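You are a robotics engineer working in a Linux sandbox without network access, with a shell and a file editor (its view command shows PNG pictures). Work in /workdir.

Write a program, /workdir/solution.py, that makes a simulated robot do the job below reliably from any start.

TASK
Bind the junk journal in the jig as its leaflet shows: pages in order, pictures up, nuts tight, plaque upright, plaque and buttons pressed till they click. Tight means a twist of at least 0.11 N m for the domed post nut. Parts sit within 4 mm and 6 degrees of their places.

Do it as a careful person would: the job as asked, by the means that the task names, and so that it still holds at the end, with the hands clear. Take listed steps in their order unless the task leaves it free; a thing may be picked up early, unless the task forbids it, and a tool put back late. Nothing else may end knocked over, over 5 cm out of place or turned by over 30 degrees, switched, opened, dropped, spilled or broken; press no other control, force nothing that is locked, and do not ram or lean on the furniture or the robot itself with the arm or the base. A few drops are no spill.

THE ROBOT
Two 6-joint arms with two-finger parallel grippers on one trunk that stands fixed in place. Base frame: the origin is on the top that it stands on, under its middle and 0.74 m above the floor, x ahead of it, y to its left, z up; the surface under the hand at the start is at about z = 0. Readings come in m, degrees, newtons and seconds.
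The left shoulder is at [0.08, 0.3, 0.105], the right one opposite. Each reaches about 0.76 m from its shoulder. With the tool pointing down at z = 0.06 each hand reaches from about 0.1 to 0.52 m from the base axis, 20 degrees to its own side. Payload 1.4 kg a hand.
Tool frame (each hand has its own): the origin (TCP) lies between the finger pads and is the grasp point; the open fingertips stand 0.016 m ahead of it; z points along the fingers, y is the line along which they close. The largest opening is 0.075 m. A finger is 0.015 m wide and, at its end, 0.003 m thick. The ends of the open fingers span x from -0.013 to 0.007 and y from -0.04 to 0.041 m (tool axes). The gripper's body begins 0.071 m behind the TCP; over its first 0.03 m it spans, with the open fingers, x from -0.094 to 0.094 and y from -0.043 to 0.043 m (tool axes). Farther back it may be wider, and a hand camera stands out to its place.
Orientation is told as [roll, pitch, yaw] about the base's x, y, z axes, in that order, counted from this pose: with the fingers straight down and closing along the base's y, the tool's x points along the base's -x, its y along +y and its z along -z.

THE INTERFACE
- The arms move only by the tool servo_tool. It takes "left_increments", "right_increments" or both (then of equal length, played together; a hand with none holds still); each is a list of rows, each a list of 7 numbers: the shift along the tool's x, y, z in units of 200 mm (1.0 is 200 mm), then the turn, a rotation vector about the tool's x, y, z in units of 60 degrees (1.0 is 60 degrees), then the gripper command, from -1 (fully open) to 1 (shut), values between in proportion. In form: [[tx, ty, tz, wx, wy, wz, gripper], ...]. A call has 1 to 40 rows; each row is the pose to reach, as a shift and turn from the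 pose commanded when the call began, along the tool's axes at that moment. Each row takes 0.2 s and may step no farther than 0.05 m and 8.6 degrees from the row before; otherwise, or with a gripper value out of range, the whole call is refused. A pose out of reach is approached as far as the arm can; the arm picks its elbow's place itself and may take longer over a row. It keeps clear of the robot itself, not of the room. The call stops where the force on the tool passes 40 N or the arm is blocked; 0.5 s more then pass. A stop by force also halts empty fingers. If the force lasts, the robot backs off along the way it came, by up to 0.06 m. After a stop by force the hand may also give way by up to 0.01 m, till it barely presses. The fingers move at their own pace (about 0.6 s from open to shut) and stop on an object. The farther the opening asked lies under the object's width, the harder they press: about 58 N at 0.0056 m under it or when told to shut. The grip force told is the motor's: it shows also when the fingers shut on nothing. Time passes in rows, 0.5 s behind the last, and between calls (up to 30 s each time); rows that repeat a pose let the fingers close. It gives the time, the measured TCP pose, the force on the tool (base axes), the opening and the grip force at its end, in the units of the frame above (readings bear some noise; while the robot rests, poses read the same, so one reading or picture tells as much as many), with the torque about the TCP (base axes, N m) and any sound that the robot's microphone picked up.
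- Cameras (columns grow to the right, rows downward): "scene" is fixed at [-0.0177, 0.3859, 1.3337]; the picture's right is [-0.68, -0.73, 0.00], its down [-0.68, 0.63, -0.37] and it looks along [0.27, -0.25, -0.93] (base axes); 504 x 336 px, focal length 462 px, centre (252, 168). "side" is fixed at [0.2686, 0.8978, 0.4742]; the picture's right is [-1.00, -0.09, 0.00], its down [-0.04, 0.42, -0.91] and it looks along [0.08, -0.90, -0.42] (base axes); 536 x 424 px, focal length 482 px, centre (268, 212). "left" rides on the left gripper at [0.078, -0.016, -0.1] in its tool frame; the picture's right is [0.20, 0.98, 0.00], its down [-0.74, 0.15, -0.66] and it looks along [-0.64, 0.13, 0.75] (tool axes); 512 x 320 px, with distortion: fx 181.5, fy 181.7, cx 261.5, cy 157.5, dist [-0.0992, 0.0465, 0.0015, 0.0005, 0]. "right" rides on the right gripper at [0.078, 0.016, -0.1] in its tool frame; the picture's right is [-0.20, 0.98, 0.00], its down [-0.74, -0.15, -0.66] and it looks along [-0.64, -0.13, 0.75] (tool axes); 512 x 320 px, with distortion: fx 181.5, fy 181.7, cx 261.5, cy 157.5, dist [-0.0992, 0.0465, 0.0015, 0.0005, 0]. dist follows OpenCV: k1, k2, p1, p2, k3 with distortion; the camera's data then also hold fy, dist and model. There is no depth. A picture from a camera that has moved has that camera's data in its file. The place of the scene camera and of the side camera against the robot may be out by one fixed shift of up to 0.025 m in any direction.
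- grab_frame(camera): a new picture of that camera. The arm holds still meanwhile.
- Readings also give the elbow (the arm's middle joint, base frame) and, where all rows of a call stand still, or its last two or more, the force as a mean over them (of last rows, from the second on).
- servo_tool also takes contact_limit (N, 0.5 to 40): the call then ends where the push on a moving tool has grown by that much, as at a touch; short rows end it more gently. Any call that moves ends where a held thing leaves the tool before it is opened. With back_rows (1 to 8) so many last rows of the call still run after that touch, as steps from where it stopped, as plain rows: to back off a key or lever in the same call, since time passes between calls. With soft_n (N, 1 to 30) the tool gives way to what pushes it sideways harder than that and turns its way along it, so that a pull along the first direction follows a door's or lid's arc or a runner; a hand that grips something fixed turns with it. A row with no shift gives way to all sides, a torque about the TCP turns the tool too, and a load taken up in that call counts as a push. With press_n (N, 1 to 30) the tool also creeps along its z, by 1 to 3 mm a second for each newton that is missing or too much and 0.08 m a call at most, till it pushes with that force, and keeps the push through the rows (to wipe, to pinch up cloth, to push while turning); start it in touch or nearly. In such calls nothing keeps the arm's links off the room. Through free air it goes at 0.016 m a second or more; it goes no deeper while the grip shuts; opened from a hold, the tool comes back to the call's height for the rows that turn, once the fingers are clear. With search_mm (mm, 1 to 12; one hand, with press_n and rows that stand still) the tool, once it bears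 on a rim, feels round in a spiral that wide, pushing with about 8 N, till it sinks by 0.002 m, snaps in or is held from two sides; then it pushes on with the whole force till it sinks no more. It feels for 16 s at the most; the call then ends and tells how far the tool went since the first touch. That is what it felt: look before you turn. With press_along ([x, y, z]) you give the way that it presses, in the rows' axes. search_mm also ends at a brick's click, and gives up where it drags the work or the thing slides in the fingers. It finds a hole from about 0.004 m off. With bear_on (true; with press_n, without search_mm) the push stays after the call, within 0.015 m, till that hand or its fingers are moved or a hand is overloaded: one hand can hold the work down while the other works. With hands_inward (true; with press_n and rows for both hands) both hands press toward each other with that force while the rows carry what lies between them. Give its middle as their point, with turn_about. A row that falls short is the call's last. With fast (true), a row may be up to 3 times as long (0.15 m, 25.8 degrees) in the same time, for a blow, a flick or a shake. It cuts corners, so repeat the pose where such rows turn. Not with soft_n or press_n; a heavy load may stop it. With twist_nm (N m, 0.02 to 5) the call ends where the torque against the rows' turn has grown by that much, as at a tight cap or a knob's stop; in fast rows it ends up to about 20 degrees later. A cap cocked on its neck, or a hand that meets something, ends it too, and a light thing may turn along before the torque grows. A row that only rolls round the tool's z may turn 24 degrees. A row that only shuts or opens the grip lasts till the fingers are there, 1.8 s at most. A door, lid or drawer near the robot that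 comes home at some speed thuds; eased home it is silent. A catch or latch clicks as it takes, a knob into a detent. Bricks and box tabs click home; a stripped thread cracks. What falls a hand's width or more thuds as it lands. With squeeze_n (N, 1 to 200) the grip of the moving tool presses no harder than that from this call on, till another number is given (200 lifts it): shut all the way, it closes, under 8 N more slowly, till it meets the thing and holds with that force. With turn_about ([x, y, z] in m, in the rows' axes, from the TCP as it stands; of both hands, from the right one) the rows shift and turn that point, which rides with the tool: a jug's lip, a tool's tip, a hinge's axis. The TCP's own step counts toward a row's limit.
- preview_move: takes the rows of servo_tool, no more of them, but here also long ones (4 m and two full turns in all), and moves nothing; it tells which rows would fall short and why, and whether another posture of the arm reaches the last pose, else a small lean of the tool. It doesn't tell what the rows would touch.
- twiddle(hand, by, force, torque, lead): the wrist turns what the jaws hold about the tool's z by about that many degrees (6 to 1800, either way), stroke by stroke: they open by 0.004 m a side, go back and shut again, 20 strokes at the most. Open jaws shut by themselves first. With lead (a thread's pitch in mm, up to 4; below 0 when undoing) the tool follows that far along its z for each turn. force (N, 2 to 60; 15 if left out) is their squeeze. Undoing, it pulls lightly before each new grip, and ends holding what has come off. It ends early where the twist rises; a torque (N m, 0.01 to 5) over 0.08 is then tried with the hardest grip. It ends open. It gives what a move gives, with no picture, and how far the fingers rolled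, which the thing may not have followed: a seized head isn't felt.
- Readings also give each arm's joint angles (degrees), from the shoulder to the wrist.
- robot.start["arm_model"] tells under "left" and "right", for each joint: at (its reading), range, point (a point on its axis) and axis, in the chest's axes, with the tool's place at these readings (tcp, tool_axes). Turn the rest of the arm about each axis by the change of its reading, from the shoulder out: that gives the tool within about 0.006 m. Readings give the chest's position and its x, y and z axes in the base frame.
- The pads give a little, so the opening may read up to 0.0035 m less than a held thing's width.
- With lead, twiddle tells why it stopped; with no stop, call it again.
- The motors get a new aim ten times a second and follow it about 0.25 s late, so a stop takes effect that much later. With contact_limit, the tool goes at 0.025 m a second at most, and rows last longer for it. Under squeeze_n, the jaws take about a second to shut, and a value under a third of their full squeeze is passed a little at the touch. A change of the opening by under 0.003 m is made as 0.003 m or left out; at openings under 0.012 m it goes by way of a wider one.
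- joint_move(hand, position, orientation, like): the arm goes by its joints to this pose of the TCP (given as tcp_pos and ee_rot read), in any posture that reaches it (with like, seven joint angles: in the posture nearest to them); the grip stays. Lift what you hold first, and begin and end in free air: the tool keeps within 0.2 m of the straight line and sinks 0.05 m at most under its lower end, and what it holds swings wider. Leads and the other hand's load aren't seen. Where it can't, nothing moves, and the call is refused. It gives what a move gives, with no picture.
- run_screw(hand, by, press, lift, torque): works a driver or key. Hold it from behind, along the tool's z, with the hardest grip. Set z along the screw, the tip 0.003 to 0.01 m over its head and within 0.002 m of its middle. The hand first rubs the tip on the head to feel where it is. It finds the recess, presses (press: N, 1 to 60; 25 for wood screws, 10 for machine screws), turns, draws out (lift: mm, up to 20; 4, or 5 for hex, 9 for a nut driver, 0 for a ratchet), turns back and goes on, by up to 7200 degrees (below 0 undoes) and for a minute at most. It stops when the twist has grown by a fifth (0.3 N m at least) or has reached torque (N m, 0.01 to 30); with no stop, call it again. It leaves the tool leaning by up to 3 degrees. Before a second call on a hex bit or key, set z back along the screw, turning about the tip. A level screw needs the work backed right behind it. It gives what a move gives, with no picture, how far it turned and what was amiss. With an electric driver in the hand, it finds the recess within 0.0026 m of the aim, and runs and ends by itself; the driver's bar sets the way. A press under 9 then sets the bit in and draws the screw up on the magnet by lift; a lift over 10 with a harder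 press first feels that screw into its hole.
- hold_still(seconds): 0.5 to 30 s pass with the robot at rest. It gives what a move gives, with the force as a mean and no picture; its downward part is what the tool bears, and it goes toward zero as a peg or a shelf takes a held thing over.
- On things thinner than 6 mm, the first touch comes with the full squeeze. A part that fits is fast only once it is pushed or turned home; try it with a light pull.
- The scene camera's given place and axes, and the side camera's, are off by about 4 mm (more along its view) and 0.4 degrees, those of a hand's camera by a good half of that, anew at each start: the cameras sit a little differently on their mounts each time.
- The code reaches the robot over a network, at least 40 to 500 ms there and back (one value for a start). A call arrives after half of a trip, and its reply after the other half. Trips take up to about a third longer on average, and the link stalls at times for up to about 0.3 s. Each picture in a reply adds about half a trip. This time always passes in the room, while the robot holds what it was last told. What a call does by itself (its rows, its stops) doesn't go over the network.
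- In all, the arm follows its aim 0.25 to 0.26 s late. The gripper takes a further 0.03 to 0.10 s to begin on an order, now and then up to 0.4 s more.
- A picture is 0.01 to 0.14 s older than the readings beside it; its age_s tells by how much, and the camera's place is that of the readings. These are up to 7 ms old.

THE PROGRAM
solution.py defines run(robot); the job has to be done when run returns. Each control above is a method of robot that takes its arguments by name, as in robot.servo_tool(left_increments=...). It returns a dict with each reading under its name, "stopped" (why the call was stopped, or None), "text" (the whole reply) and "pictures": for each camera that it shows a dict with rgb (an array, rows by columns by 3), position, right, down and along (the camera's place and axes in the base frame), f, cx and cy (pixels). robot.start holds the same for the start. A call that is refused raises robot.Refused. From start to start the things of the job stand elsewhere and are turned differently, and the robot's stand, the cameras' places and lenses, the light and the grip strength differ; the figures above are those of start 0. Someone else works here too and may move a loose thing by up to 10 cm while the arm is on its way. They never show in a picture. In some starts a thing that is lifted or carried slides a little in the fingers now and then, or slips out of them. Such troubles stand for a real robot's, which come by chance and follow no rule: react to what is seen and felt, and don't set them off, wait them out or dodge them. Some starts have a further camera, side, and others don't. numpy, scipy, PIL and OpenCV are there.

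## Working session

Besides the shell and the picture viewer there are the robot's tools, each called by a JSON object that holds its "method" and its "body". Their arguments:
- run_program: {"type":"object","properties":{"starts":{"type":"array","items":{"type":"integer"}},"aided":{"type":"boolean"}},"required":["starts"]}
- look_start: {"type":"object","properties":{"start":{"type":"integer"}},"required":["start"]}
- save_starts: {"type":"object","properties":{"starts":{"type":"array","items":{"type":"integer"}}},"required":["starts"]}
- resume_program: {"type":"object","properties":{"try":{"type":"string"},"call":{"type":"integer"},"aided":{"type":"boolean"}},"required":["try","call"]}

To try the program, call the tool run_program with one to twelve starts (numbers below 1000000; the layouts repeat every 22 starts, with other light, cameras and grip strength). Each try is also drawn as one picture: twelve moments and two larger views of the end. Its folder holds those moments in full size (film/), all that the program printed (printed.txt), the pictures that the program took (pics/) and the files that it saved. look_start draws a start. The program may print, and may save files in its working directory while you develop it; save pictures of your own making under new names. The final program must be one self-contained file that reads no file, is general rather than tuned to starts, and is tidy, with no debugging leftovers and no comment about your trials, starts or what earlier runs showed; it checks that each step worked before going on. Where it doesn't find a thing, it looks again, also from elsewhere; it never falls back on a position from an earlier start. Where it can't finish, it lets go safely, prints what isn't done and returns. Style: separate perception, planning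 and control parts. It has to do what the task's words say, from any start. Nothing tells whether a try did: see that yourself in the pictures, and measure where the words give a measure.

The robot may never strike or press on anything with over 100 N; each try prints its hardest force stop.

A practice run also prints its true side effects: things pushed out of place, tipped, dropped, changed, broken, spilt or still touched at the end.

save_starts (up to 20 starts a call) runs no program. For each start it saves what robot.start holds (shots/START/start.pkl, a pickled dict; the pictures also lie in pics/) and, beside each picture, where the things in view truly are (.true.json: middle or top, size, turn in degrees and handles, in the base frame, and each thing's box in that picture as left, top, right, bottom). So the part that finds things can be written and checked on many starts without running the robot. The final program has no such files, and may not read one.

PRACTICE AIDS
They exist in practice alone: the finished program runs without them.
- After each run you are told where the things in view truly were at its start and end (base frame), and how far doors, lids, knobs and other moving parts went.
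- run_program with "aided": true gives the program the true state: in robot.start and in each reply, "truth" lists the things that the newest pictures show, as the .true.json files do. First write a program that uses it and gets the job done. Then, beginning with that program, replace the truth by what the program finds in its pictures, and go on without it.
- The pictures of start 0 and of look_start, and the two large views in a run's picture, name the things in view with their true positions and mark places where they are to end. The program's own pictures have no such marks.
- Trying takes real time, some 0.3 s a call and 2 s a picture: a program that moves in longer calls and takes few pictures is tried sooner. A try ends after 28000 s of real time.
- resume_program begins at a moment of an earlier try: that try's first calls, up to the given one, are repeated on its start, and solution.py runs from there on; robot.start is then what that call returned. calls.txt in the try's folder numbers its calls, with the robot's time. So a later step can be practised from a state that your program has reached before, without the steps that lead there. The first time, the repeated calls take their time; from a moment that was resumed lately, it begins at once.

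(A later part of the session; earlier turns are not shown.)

{"method": "run_program", "body": {"starts": [0,1,2,3,4,5,28,7,8,9,10]}}

```text
start 0: the program ran to its end; ended at 235 s after 90 calls; force stops 0; side effects: none; picture: runs/016_start0/film.png
truly, at the start (base frame, m): blue card page middle [0.396, -0.116, 0.098], turned -90.0 degrees; ledger page middle [0.243, -0.117, 0.074], turned -90.0 degrees; red card page middle [0.472, -0.116, 0.11], turned -90.0 degrees; green card page middle [0.345, -0.116, 0.09], turned -90.0 degrees; ledger page middle [0.268, -0.117, 0.078], turned -90.0 degrees; pink card page middle [0.447, -0.116, 0.106], turned -90.0 degrees; ledger page middle [0.294, -0.117, 0.082], turned -90.0 degrees; yellow card page middle [0.37, -0.116, 0.094], turned -90.0 degrees; purple card page middle [0.421, -0.116, 0.102], turned -90.0 degrees; ledger page middle [0.319, -0.117, 0.086], turned -90.0 degrees; front cover middle [0.496, -0.115, 0.117], turned -90.0 degrees; spine strip middle [0.41, 0.375, 0.018], turned -90.0 degrees; brass washer middle [0.45, 0.295, 0.018], turned 90.0 degrees; brass washer middle [0.405, 0.295, 0.018], turned 90.0 degrees; domed post nut middle [0.438, 0.44, 0.009], turned 126.0 degrees; snap button middle [0.284, 0.063, 0.004], turned -160.0 degrees
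truly, at the end (base frame, m): blue card page middle [0.396, -0.116, 0.098], turned -90.0 degrees; ledger page middle [0.243, -0.117, 0.074], turned -90.0 degrees; red card page middle [0.472, -0.116, 0.11], turned -90.0 degrees; green card page middle [0.345, -0.116, 0.09], turned -90.0 degrees; ledger page middle [0.268, -0.117, 0.078], turned -90.0 degrees; pink card page middle [0.447, -0.116, 0.106], turned -90.0 degrees; ledger page middle [0.294, -0.117, 0.082], turned -90.0 degrees; yellow card page middle [0.37, -0.116, 0.094], turned -90.0 degrees; purple card page middle [0.421, -0.116, 0.102], turned -90.0 degrees; ledger page middle [0.319, -0.117, 0.086], turned -90.0 degrees; front cover middle [0.496, -0.115, 0.117], turned -90.0 degrees; spine strip middle [0.41, 0.375, 0.018], turned -90.0 degrees; brass washer middle [0.45, 0.295, 0.018], turned 90.0 degrees; brass washer middle [0.405, 0.295, 0.018], turned 90.0 degrees; domed post nut middle [0.438, 0.44, 0.009], turned 126.0 degrees; snap button middle [0.284, 0.063, 0.004], turned -160.0 degrees
calls 90 t 235.0 cpu 21

start 1: the program ran to its end; ended at 229 s after 84 calls; force stops 0; side effects: none; picture: runs/016_start1/film.png
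truly, at the start (base frame, m): blue card page middle [0.373, -0.212, 0.098], turned -83.0 degrees; ledger page middle [0.222, -0.234, 0.074], turned -83.0 degrees; red card page middle [0.449, -0.203, 0.11], turned -83.0 degrees; green card page middle [0.323, -0.219, 0.09], turned -83.0 degrees; ledger page middle [0.247, -0.229, 0.078], turned -83.0 degrees; pink card page middle [0.424, -0.206, 0.106], turned -83.0 degrees; ledger page middle [0.267, -0.226, 0.082], turned -83.0 degrees; yellow card page middle [0.348, -0.215, 0.094], turned -83.0 degrees; purple card page middle [0.399, -0.209, 0.102], turned -83.0 degrees; ledger page middle [0.298, -0.224, 0.086], turned -83.0 degrees; front cover middle [0.466, -0.198, 0.117], turned -82.0 degrees; spine strip middle [0.31, 0.275, 0.018], turned -90.0 degrees; brass washer middle [0.35, 0.195, 0.018], turned 90.0 degrees; brass washer middle [0.305, 0.195, 0.018], turned 90.0 degrees; domed post nut middle [0.389, 0.128, 0.009], turned 15.0 degrees; snap button middle [0.091, 0.093, 0.004], turned -178.0 degrees
truly, at the end (base frame, m): blue card page middle [0.373, -0.212, 0.098], turned -83.0 degrees; ledger page middle [0.222, -0.234, 0.074], turned -83.0 degrees; red card page middle [0.449, -0.203, 0.11], turned -83.0 degrees; green card page middle [0.323, -0.219, 0.09], turned -83.0 degrees; ledger page middle [0.247, -0.229, 0.078], turned -83.0 degrees; pink card page middle [0.424, -0.206, 0.106], turned -83.0 degrees; ledger page middle [0.267, -0.226, 0.082], turned -83.0 degrees; yellow card page middle [0.348, -0.215, 0.094], turned -83.0 degrees; purple card page middle [0.399, -0.209, 0.102], turned -83.0 degrees; ledger page middle [0.298, -0.224, 0.086], turned -83.0 degrees; front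 cover middle [0.466, -0.198, 0.117], turned -82.0 degrees; spine strip middle [0.31, 0.275, 0.018], turned -90.0 degrees; brass washer middle [0.35, 0.195, 0.018], turned 90.0 degrees; brass washer middle [0.305, 0.195, 0.018], turned 90.0 degrees; domed post nut middle [0.389, 0.128, 0.009], turned 15.0 degrees; snap button middle [0.091, 0.093, 0.004], turned -178.0 degrees
calls 84 t 228.2 cpu 20

start 2: the program ran to its end; ended at 206 s after 91 calls; force stops 0; side effects: none; picture: runs/016_start2/film.png
truly, at the start (base frame, m): blue card page middle [0.349, -0.134, 0.098], turned -92.0 degrees; ledger page middle [0.196, -0.129, 0.074], turned -92.0 degrees; red card page middle [0.426, -0.137, 0.11], turned -92.0 degrees; green card page middle [0.298, -0.132, 0.09], turned -92.0 degrees; ledger page middle [0.222, -0.129, 0.078], turned -92.0 degrees; pink card page middle [0.4, -0.136, 0.106], turned -92.0 degrees; ledger page middle [0.247, -0.13, 0.082], turned -92.0 degrees; yellow card page middle [0.324, -0.133, 0.094], turned -92.0 degrees; purple card page middle [0.375, -0.135, 0.102], turned -92.0 degrees; ledger page middle [0.273, -0.131, 0.086], turned -92.0 degrees; front cover middle [0.45, -0.138, 0.117], turned -92.0 degrees; spine strip middle [0.406, 0.37, 0.018], turned -90.0 degrees; brass washer middle [0.446, 0.29, 0.018], turned 90.0 degrees; brass washer middle [0.401, 0.29, 0.018], turned 90.0 degrees; domed post nut middle [0.275, 0.413, 0.01], turned 178.0 degrees; snap button middle [0.469, 0.105, 0.004], turned 117.0 degrees
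truly, at the end (base frame, m): blue card page middle [0.349, -0.134, 0.098], turned -92.0 degrees; ledger page middle [0.196, -0.129, 0.074], turned -92.0 degrees; red card page middle [0.426, -0.137, 0.11], turned -92.0 degrees; green card page middle [0.298, -0.132, 0.09], turned -92.0 degrees; ledger page middle [0.222, -0.129, 0.078], turned -92.0 degrees; pink card page middle [0.4, -0.136, 0.106], turned -92.0 degrees; ledger page middle [0.247, -0.13, 0.082], turned -92.0 degrees; yellow card page middle [0.324, -0.133, 0.094], turned -92.0 degrees; purple card page middle [0.375, -0.135, 0.102], turned -92.0 degrees; ledger page middle [0.273, -0.131, 0.086], turned -92.0 degrees; front cover middle [0.45, -0.138, 0.117], turned -92.0 degrees; spine strip middle [0.406, 0.37, 0.018], turned -90.0 degrees; brass washer middle [0.446, 0.29, 0.018], turned 90.0 degrees; brass washer middle [0.401, 0.29, 0.018], turned 90.0 degrees; domed post nut middle [0.275, 0.413, 0.01], turned 178.0 degrees; snap button middle [0.469, 0.105, 0.004], turned 117.0 degrees
calls 91 t 205.8 cpu 21

start 3: the program ran to its end; ended at 253 s after 91 calls; force stops 0; side effects: none; picture: runs/016_start3/film.png
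truly, at the start (base frame, m): blue card page middle [0.344, -0.137, 0.098], turned -72.0 degrees; ledger page middle [0.198, -0.184, 0.074], turned -72.0 degrees; red card page middle [0.417, -0.114, 0.11], turned -72.0 degrees; green card page middle [0.296, -0.153, 0.09], turned -72.0 degrees; ledger page middle [0.223, -0.176, 0.078], turned -72.0 degrees; pink card page middle [0.393, -0.122, 0.106], turned -72.0 degrees; ledger page middle [0.247, -0.168, 0.082], turned -72.0 degrees; yellow card page middle [0.32, -0.145, 0.094], turned -72.0 degrees; purple card page middle [0.369, -0.13, 0.102], turned -72.0 degrees; ledger page middle [0.271, -0.161, 0.086], turned -72.0 degrees; front cover middle [0.44, -0.107, 0.117], turned -72.0 degrees; spine strip middle [0.409, 0.343, 0.018], turned -99.0 degrees; brass washer middle [0.436, 0.258, 0.018], turned 81.0 degrees; brass washer middle [0.392, 0.265, 0.018], turned 81.0 degrees; domed post nut middle [0.459, 0.072, 0.009], turned 170.0 degrees; snap button middle [0.162, 0.076, 0.004], turned -50.0 degrees
truly, at the end (base frame, m): blue card page middle [0.344, -0.137, 0.098], turned -72.0 degrees; ledger page middle [0.198, -0.184, 0.074], turned -72.0 degrees; red card page middle [0.417, -0.114, 0.11], turned -72.0 degrees; green card page middle [0.296, -0.153, 0.09], turned -72.0 degrees; ledger page middle [0.223, -0.176, 0.078], turned -72.0 degrees; pink card page middle [0.393, -0.122, 0.106], turned -72.0 degrees; ledger page middle [0.247, -0.168, 0.082], turned -72.0 degrees; yellow card page middle [0.32, -0.145, 0.094], turned -72.0 degrees; purple card page middle [0.369, -0.13, 0.102], turned -72.0 degrees; ledger page middle [0.271, -0.161, 0.086], turned -72.0 degrees; front cover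 middle [0.44, -0.107, 0.117], turned -72.0 degrees; spine strip middle [0.409, 0.343, 0.018], turned -99.0 degrees; brass washer middle [0.436, 0.258, 0.018], turned 81.0 degrees; brass washer middle [0.392, 0.265, 0.018], turned 81.0 degrees; domed post nut middle [0.459, 0.072, 0.009], turned 170.0 degrees; snap button middle [0.162, 0.076, 0.004], turned -50.0 degrees
calls 91 t 252.4 cpu 24

start 4: the program ran to its end; ended at 210 s after 88 calls; force stops 0; side effects: none; picture: runs/016_start4/film.png
truly, at the start (base frame, m): blue card page middle [0.355, -0.171, 0.098], turned -114.0 degrees; ledger page middle [0.215, -0.108, 0.074], turned -114.0 degrees; red card page middle [0.425, -0.202, 0.11], turned -114.0 degrees; green card page middle [0.308, -0.15, 0.09], turned -114.0 degrees; ledger page middle [0.239, -0.118, 0.078], turned -114.0 degrees; pink card page middle [0.401, -0.192, 0.106], turned -114.0 degrees; ledger page middle [0.262, -0.129, 0.082], turned -114.0 degrees; yellow card page middle [0.332, -0.16, 0.094], turned -114.0 degrees; purple card page middle [0.378, -0.181, 0.102], turned -114.0 degrees; ledger page middle [0.285, -0.139, 0.086], turned -114.0 degrees; front cover middle [0.447, -0.213, 0.117], turned -114.0 degrees; spine strip middle [0.36, 0.325, 0.018], turned -90.0 degrees; brass washer middle [0.4, 0.245, 0.018], turned 90.0 degrees; brass washer middle [0.355, 0.245, 0.018], turned 90.0 degrees; domed post nut middle [0.366, 0.186, 0.009], turned 64.0 degrees; snap button middle [0.328, 0.199, 0.009], turned -10.0 degrees
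truly, at the end (base frame, m): blue card page middle [0.355, -0.171, 0.098], turned -114.0 degrees; ledger page middle [0.215, -0.108, 0.074], turned -114.0 degrees; red card page middle [0.425, -0.202, 0.11], turned -114.0 degrees; green card page middle [0.308, -0.15, 0.09], turned -114.0 degrees; ledger page middle [0.239, -0.118, 0.078], turned -114.0 degrees; pink card page middle [0.401, -0.192, 0.106], turned -114.0 degrees; ledger page middle [0.262, -0.129, 0.082], turned -114.0 degrees; yellow card page middle [0.332, -0.16, 0.094], turned -114.0 degrees; purple card page middle [0.378, -0.181, 0.102], turned -114.0 degrees; ledger page middle [0.285, -0.139, 0.086], turned -114.0 degrees; front cover middle [0.447, -0.213, 0.117], turned -114.0 degrees; spine strip middle [0.36, 0.325, 0.018], turned -90.0 degrees; brass washer middle [0.4, 0.245, 0.018], turned 90.0 degrees; brass washer middle [0.355, 0.245, 0.018], turned 90.0 degrees; domed post nut middle [0.366, 0.186, 0.009], turned 64.0 degrees; snap button middle [0.328, 0.199, 0.009], turned -10.0 degrees
calls 88 t 209.3 cpu 21

start 5: the program ran to its end; ended at 242 s after 91 calls; force stops 0; side effects: none; picture: runs/016_start5/film.png
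truly, at the start (base frame, m): blue card page middle [0.321, -0.106, 0.098], turned -70.0 degrees; ledger page middle [0.178, -0.159, 0.074], turned -70.0 degrees; red card page middle [0.393, -0.08, 0.11], turned -70.0 degrees; green card page middle [0.274, -0.124, 0.09], turned -70.0 degrees; ledger page middle [0.202, -0.15, 0.078], turned -70.0 degrees; pink card page middle [0.369, -0.089, 0.106], turned -70.0 degrees; ledger page middle [0.226, -0.142, 0.082], turned -70.0 degrees; yellow card page middle [0.297, -0.115, 0.094], turned -70.0 degrees; purple card page middle [0.345, -0.097, 0.102], turned -70.0 degrees; ledger page middle [0.25, -0.133, 0.086], turned -70.0 degrees; front cover middle [0.416, -0.071, 0.117], turned -70.0 degrees; spine strip middle [0.364, 0.358, 0.018], turned -98.0 degrees; brass washer middle [0.393, 0.273, 0.018], turned 82.0 degrees; brass washer middle [0.349, 0.279, 0.018], turned 82.0 degrees; domed post nut middle [0.357, 0.24, 0.017], turned 151.0 degrees; snap button middle [0.351, 0.038, 0.004], turned 168.0 degrees
truly, at the end (base frame, m): blue card page middle [0.321, -0.106, 0.098], turned -70.0 degrees; ledger page middle [0.178, -0.159, 0.074], turned -70.0 degrees; red card page middle [0.393, -0.08, 0.11], turned -70.0 degrees; green card page middle [0.274, -0.124, 0.09], turned -70.0 degrees; ledger page middle [0.202, -0.15, 0.078], turned -70.0 degrees; pink card page middle [0.369, -0.089, 0.106], turned -70.0 degrees; ledger page middle [0.226, -0.142, 0.082], turned -70.0 degrees; yellow card page middle [0.297, -0.115, 0.094], turned -70.0 degrees; purple card page middle [0.345, -0.097, 0.102], turned -70.0 degrees; ledger page middle [0.25, -0.133, 0.086], turned -70.0 degrees; front cover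 middle [0.416, -0.071, 0.117], turned -70.0 degrees; spine strip middle [0.364, 0.358, 0.018], turned -98.0 degrees; brass washer middle [0.393, 0.273, 0.018], turned 82.0 degrees; brass washer middle [0.349, 0.279, 0.018], turned 82.0 degrees; domed post nut middle [0.357, 0.24, 0.017], turned 151.0 degrees; snap button middle [0.351, 0.038, 0.004], turned 168.0 degrees
calls 91 t 241.7 cpu 23

start 28: the program ran to its end; ended at 244 s after 86 calls; force stops 0; side effects: none; picture: runs/016_start28/film.png
truly, at the start (base frame, m): blue card page middle [0.283, -0.532, 0.098], turned -68.0 degrees; ledger page middle [0.141, -0.589, 0.074], turned -68.0 degrees; red card page middle [0.354, -0.503, 0.11], turned -68.0 degrees; green card page middle [0.236, -0.551, 0.09], turned -68.0 degrees; ledger page middle [0.165, -0.579, 0.078], turned -68.0 degrees; pink card page middle [0.33, -0.512, 0.106], turned -68.0 degrees; ledger page middle [0.188, -0.57, 0.082], turned -68.0 degrees; yellow card page middle [0.259, -0.541, 0.094], turned -68.0 degrees; purple card page middle [0.307, -0.522, 0.102], turned -68.0 degrees; ledger page middle [0.212, -0.56, 0.086], turned -68.0 degrees; front cover middle [0.377, -0.494, 0.117], turned -68.0 degrees; spine strip middle [0.42, -0.019, 0.018], turned -91.0 degrees; brass washer middle [0.459, -0.1, 0.018], turned 89.0 degrees; brass washer middle [0.414, -0.099, 0.018], turned 89.0 degrees; domed post nut middle [0.332, -0.171, 0.009], turned -166.0 degrees; snap button middle [0.263, -0.406, 0.004], turned -62.0 degrees
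truly, at the end (base frame, m): blue card page middle [0.283, -0.532, 0.098], turned -68.0 degrees; ledger page middle [0.141, -0.589, 0.074], turned -68.0 degrees; red card page middle [0.354, -0.503, 0.11], turned -68.0 degrees; green card page middle [0.236, -0.551, 0.09], turned -68.0 degrees; ledger page middle [0.165, -0.579, 0.078], turned -68.0 degrees; pink card page middle [0.33, -0.512, 0.106], turned -68.0 degrees; ledger page middle [0.188, -0.57, 0.082], turned -68.0 degrees; yellow card page middle [0.259, -0.541, 0.094], turned -68.0 degrees; purple card page middle [0.307, -0.522, 0.102], turned -68.0 degrees; ledger page middle [0.212, -0.56, 0.086], turned -68.0 degrees; front cover middle [0.377, -0.494, 0.117], turned -68.0 degrees; spine strip middle [0.42, -0.019, 0.018], turned -91.0 degrees; brass washer middle [0.459, -0.1, 0.018], turned 89.0 degrees; brass washer middle [0.414, -0.099, 0.018], turned 89.0 degrees; domed post nut middle [0.332, -0.171, 0.009], turned -166.0 degrees; snap button middle [0.263, -0.406, 0.004], turned -62.0 degrees
calls 86 t 243.4 cpu 22

start 7: the program ran to its end; ended at 221 s after 85 calls; force stops 0; side effects: none; picture: runs/016_start7/film.png
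truly, at the start (base frame, m): blue card page middle [0.343, -0.487, 0.098], turned -80.0 degrees; ledger page middle [0.192, -0.514, 0.074], turned -80.0 degrees; red card page middle [0.419, -0.474, 0.11], turned -80.0 degrees; green card page middle [0.293, -0.496, 0.09], turned -80.0 degrees; ledger page middle [0.218, -0.509, 0.078], turned -80.0 degrees; pink card page middle [0.393, -0.478, 0.106], turned -80.0 degrees; ledger page middle [0.243, -0.505, 0.082], turned -80.0 degrees; yellow card page middle [0.318, -0.492, 0.094], turned -80.0 degrees; purple card page middle [0.368, -0.483, 0.102], turned -80.0 degrees; ledger page middle [0.268, -0.5, 0.086], turned -80.0 degrees; front cover middle [0.443, -0.47, 0.117], turned -80.0 degrees; spine strip middle [0.397, -0.051, 0.018], turned -96.0 degrees; brass washer middle [0.429, -0.135, 0.018], turned 84.0 degrees; brass washer middle [0.384, -0.13, 0.018], turned 84.0 degrees; domed post nut middle [0.464, -0.345, 0.009], turned -11.0 degrees; snap button middle [0.177, -0.286, 0.004], turned -16.0 degrees
truly, at the end (base frame, m): blue card page middle [0.343, -0.487, 0.098], turned -80.0 degrees; ledger page middle [0.192, -0.514, 0.074], turned -80.0 degrees; red card page middle [0.419, -0.474, 0.11], turned -80.0 degrees; green card page middle [0.293, -0.496, 0.09], turned -80.0 degrees; ledger page middle [0.218, -0.509, 0.078], turned -80.0 degrees; pink card page middle [0.393, -0.478, 0.106], turned -80.0 degrees; ledger page middle [0.243, -0.505, 0.082], turned -80.0 degrees; yellow card page middle [0.318, -0.492, 0.094], turned -80.0 degrees; purple card page middle [0.368, -0.483, 0.102], turned -80.0 degrees; ledger page middle [0.268, -0.5, 0.086], turned -80.0 degrees; front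 cover middle [0.443, -0.47, 0.117], turned -80.0 degrees; spine strip middle [0.397, -0.051, 0.018], turned -96.0 degrees; brass washer middle [0.429, -0.135, 0.018], turned 84.0 degrees; brass washer middle [0.384, -0.13, 0.018], turned 84.0 degrees; domed post nut middle [0.464, -0.345, 0.009], turned -11.0 degrees; snap button middle [0.177, -0.286, 0.004], turned -16.0 degrees
calls 85 t 220.5 cpu 20

start 8: the program ran to its end; ended at 256 s after 92 calls; force stops 0; side effects: none; picture: runs/016_start8/film.png
truly, at the start (base frame, m): blue card page middle [0.357, -0.084, 0.098], turned -69.0 degrees; ledger page middle [0.214, -0.138, 0.074], turned -69.0 degrees; red card page middle [0.428, -0.057, 0.11], turned -69.0 degrees; green card page middle [0.309, -0.102, 0.09], turned -69.0 degrees; ledger page middle [0.237, -0.129, 0.078], turned -69.0 degrees; pink card page middle [0.404, -0.066, 0.106], turned -69.0 degrees; ledger page middle [0.261, -0.12, 0.082], turned -69.0 degrees; yellow card page middle [0.333, -0.093, 0.094], turned -69.0 degrees; purple card page middle [0.381, -0.075, 0.102], turned -69.0 degrees; ledger page middle [0.285, -0.111, 0.086], turned -69.0 degrees; front cover middle [0.451, -0.049, 0.117], turned -69.0 degrees; spine strip middle [0.41, 0.375, 0.018], turned -90.0 degrees; brass washer middle [0.45, 0.295, 0.018], turned 90.0 degrees; brass washer middle [0.405, 0.295, 0.018], turned 90.0 degrees; domed post nut middle [0.511, 0.317, 0.009], turned -113.0 degrees; snap button middle [0.224, 0.317, 0.004], turned 53.0 degrees
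truly, at the end (base frame, m): blue card page middle [0.357, -0.084, 0.098], turned -69.0 degrees; ledger page middle [0.214, -0.138, 0.074], turned -69.0 degrees; red card page middle [0.428, -0.057, 0.11], turned -69.0 degrees; green card page middle [0.309, -0.102, 0.09], turned -69.0 degrees; ledger page middle [0.237, -0.129, 0.078], turned -69.0 degrees; pink card page middle [0.404, -0.066, 0.106], turned -69.0 degrees; ledger page middle [0.261, -0.12, 0.082], turned -69.0 degrees; yellow card page middle [0.333, -0.093, 0.094], turned -69.0 degrees; purple card page middle [0.381, -0.075, 0.102], turned -69.0 degrees; ledger page middle [0.285, -0.111, 0.086], turned -69.0 degrees; front cover middle [0.451, -0.049, 0.117], turned -69.0 degrees; spine strip middle [0.41, 0.375, 0.018], turned -90.0 degrees; brass washer middle [0.45, 0.295, 0.018], turned 90.0 degrees; brass washer middle [0.405, 0.295, 0.018], turned 90.0 degrees; domed post nut middle [0.511, 0.317, 0.009], turned -113.0 degrees; snap button middle [0.224, 0.317, 0.004], turned 53.0 degrees
calls 92 t 255.3 cpu 25

start 9: the program ran to its end; ended at 91 s after 36 calls; force stops 0; side effects: none; picture: runs/016_start9/film.png
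truly, at the start (base frame, m): blue card page middle [0.365, -0.1, 0.098], turned -109.0 degrees; ledger page middle [0.22, -0.05, 0.074], turned -109.0 degrees; red card page middle [0.437, -0.125, 0.11], turned -109.0 degrees; green card page middle [0.317, -0.084, 0.09], turned -109.0 degrees; ledger page middle [0.244, -0.059, 0.078], turned -109.0 degrees; pink card page middle [0.413, -0.117, 0.106], turned -109.0 degrees; ledger page middle [0.269, -0.067, 0.082], turned -109.0 degrees; yellow card page middle [0.341, -0.092, 0.094], turned -109.0 degrees; purple card page middle [0.389, -0.108, 0.102], turned -109.0 degrees; ledger page middle [0.293, -0.075, 0.086], turned -109.0 degrees; front cover middle [0.46, -0.133, 0.117], turned -109.0 degrees; spine strip middle [0.41, 0.375, 0.018], turned -90.0 degrees; brass washer middle [0.45, 0.295, 0.018], turned 90.0 degrees; brass washer middle [0.405, 0.295, 0.018], turned 90.0 degrees; domed post nut middle [0.148, 0.162, 0.009], turned -121.0 degrees; snap button middle [0.168, 0.116, 0.004], turned -74.0 degrees
truly, at the end (base frame, m): blue card page middle [0.365, -0.1, 0.098], turned -109.0 degrees; ledger page middle [0.22, -0.05, 0.074], turned -109.0 degrees; red card page middle [0.437, -0.125, 0.11], turned -109.0 degrees; green card page middle [0.317, -0.084, 0.09], turned -109.0 degrees; ledger page middle [0.244, -0.059, 0.078], turned -109.0 degrees; pink card page middle [0.413, -0.117, 0.106], turned -109.0 degrees; ledger page middle [0.269, -0.067, 0.082], turned -109.0 degrees; yellow card page middle [0.341, -0.092, 0.094], turned -109.0 degrees; purple card page middle [0.389, -0.108, 0.102], turned -109.0 degrees; ledger page middle [0.293, -0.075, 0.086], turned -109.0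 degrees; front cover middle [0.46, -0.133, 0.117], turned -109.0 degrees; spine strip middle [0.41, 0.375, 0.018], turned -90.0 degrees; brass washer middle [0.45, 0.295, 0.018], turned 90.0 degrees; brass washer middle [0.405, 0.295, 0.018], turned 90.0 degrees; domed post nut middle [0.148, 0.162, 0.009], turned -121.0 degrees; snap button middle [0.168, 0.116, 0.004], turned -74.0 degrees
<run_path>.Trouble: the right arm was stopped: stopped in row 11 (right hand): the arm was blocked; the commanded pose is now the measured one
calls 36 t 91.3 cpu 11

start 10: the program ran to its end; ended at 242 s after 86 calls; force stops 0; side effects: none; picture: runs/016_start10/film.png
truly, at the start (base frame, m): blue card page middle [0.335, -0.074, 0.098], turned -67.0 degrees; ledger page middle [0.194, -0.133, 0.074], turned -67.0 degrees; red card page middle [0.405, -0.044, 0.11], turned -67.0 degrees; green card page middle [0.288, -0.093, 0.09], turned -67.0 degrees; ledger page middle [0.217, -0.123, 0.078], turned -67.0 degrees; pink card page middle [0.382, -0.054, 0.106], turned -67.0 degrees; ledger page middle [0.241, -0.113, 0.082], turned -67.0 degrees; yellow card page middle [0.311, -0.083, 0.094], turned -67.0 degrees; purple card page middle [0.358, -0.064, 0.102], turned -67.0 degrees; ledger page middle [0.264, -0.103, 0.086], turned -67.0 degrees; front cover middle [0.428, -0.035, 0.117], turned -67.0 degrees; spine strip middle [0.368, 0.292, 0.018], turned -95.0 degrees; brass washer middle [0.401, 0.209, 0.018], turned 85.0 degrees; brass washer middle [0.356, 0.213, 0.018], turned 85.0 degrees; domed post nut middle [0.442, 0.387, 0.009], turned -137.0 degrees; snap button middle [0.158, 0.3, 0.004], turned -112.0 degrees
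truly, at the end (base frame, m): blue card page middle [0.335, -0.074, 0.098], turned -67.0 degrees; ledger page middle [0.194, -0.133, 0.074], turned -67.0 degrees; red card page middle [0.405, -0.044, 0.11], turned -67.0 degrees; green card page middle [0.288, -0.093, 0.09], turned -67.0 degrees; ledger page middle [0.217, -0.123, 0.078], turned -67.0 degrees; pink card page middle [0.382, -0.054, 0.106], turned -67.0 degrees; ledger page middle [0.241, -0.113, 0.082], turned -67.0 degrees; yellow card page middle [0.311, -0.083, 0.094], turned -67.0 degrees; purple card page middle [0.358, -0.064, 0.102], turned -67.0 degrees; ledger page middle [0.264, -0.103, 0.086], turned -67.0 degrees; front cover middle [0.428, -0.035, 0.117], turned -67.0 degrees; spine strip middle [0.368, 0.292, 0.018], turned -95.0 degrees; brass washer middle [0.356, 0.213, 0.018], turned 85.0 degrees; domed post nut middle [0.442, 0.387, 0.009], turned -137.0 degrees; snap button middle [0.158, 0.3, 0.004], turned -112.0 degrees; domed post nut middle [0.118, 0.162, 0.009], turned 127.0 degrees
calls 86 t 241.1 cpu 21
```

```bash
cd /workdir; tail -12 runs/016_start9/log.txt | cut -c1-260; tail -3 runs/016_start9/replies.txt | cut -c1-400; ls runs/016_start9/film; grep -c survey runs/016_start*/log.txt | tr '\n' ' '; grep -h trouble runs/016_start*/log.txt | cut -d']' -f2 | sort | uniq -c
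```

```text
    self.travel(arm, best_viewpoint(space, arm.q if near is None else near, sights, shun, seed), make_way=False)
    ~~~~~~~~~~~^^^^^^^^^^^^^^^^^^^^^^^^^^^^^^^^^^^^^^^^^^^^^^^^^^^^^^^^^^^^^^^^^^^^^^^^^^^^^^^^^^^^^^^^^^^^^^^^^
  File "/workdir/src/g_task.py", line 16, in travel
    self.rig.travel(arm, q, obstacles(self.bench, **boxes), make_way)
    ~~~~~~~~~~~~~~~^^^^^^^^^^^^^^^^^^^^^^^^^^^^^^^^^^^^^^^^^^^^^^^^^^
  File "/workdir/src/f_control.py", line 188, in travel
    arm.follow(self.space(arm, boxes).paced(way))
    ~~~~~~~~~~^^^^^^^^^^^^^^^^^^^^^^^^^^^^^^^^^^^
  File "/workdir/src/f_control.py", line 106, in follow
    raise Trouble(f"the {self.hand} arm was stopped: {stopped}")
<run_path>.Trouble: the right arm was stopped: stopped in row 11 (right hand): the arm was blocked; the commanded pose is now the measured one

32 servo_tool right {'right_increments': 8} t 77.8 stop None p [0.4052, 0.142, 0.1127] F [-3.8, -4.5, -1.9] M [0.01, -0.01, -0.07] o 0.0 36.8 []
34 servo_tool right {'right_increments': 40} t 87.1 stop None p [0.4323, 0.119, 0.1537] F [1.3, 0.5, 1.4] M [0.0, 0.01, 0.04] o 0.0 37.2 []
36 servo_tool right {'right_increments': 11} t 91.3 stop stopped in row 11 (right hand): the arm was blocked; the commanded pose is now the measured one p [0.3121, 0.1756, 0.1101] F [-0.9, -2.7, -1.7] M [-0.03, 0.0, -0.01] o 0.0 37.6 ['stops so far: 1', 'stopped in row 11 (right hand): the arm was blocked; the commanded pose is now the measured one']
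00_0s.png
01_6s.png
02_12s.png
03_18s.png
04_23s.png
05_28s.png
06_51s.png
07_59s.png
08_71s.png
09_78s.png
10_87s.png
11_91s.png
runs/016_start0/log.txt:5 runs/016_start1/log.txt:4 runs/016_start10/log.txt:5 runs/016_start2/log.txt:5 runs/016_start28/log.txt:6 runs/016_start3/log.txt:6 runs/016_start4/log.txt:5 runs/016_start5/log.txt:6 runs/016_start7/log.txt:4 runs/016_start8/log.txt:6 runs/016_start9/log.txt:2       9  trouble the left hand finds no place to look from
      4  trouble the right arm was stopped: out of reach
     10  trouble the right hand finds no place to look from
```

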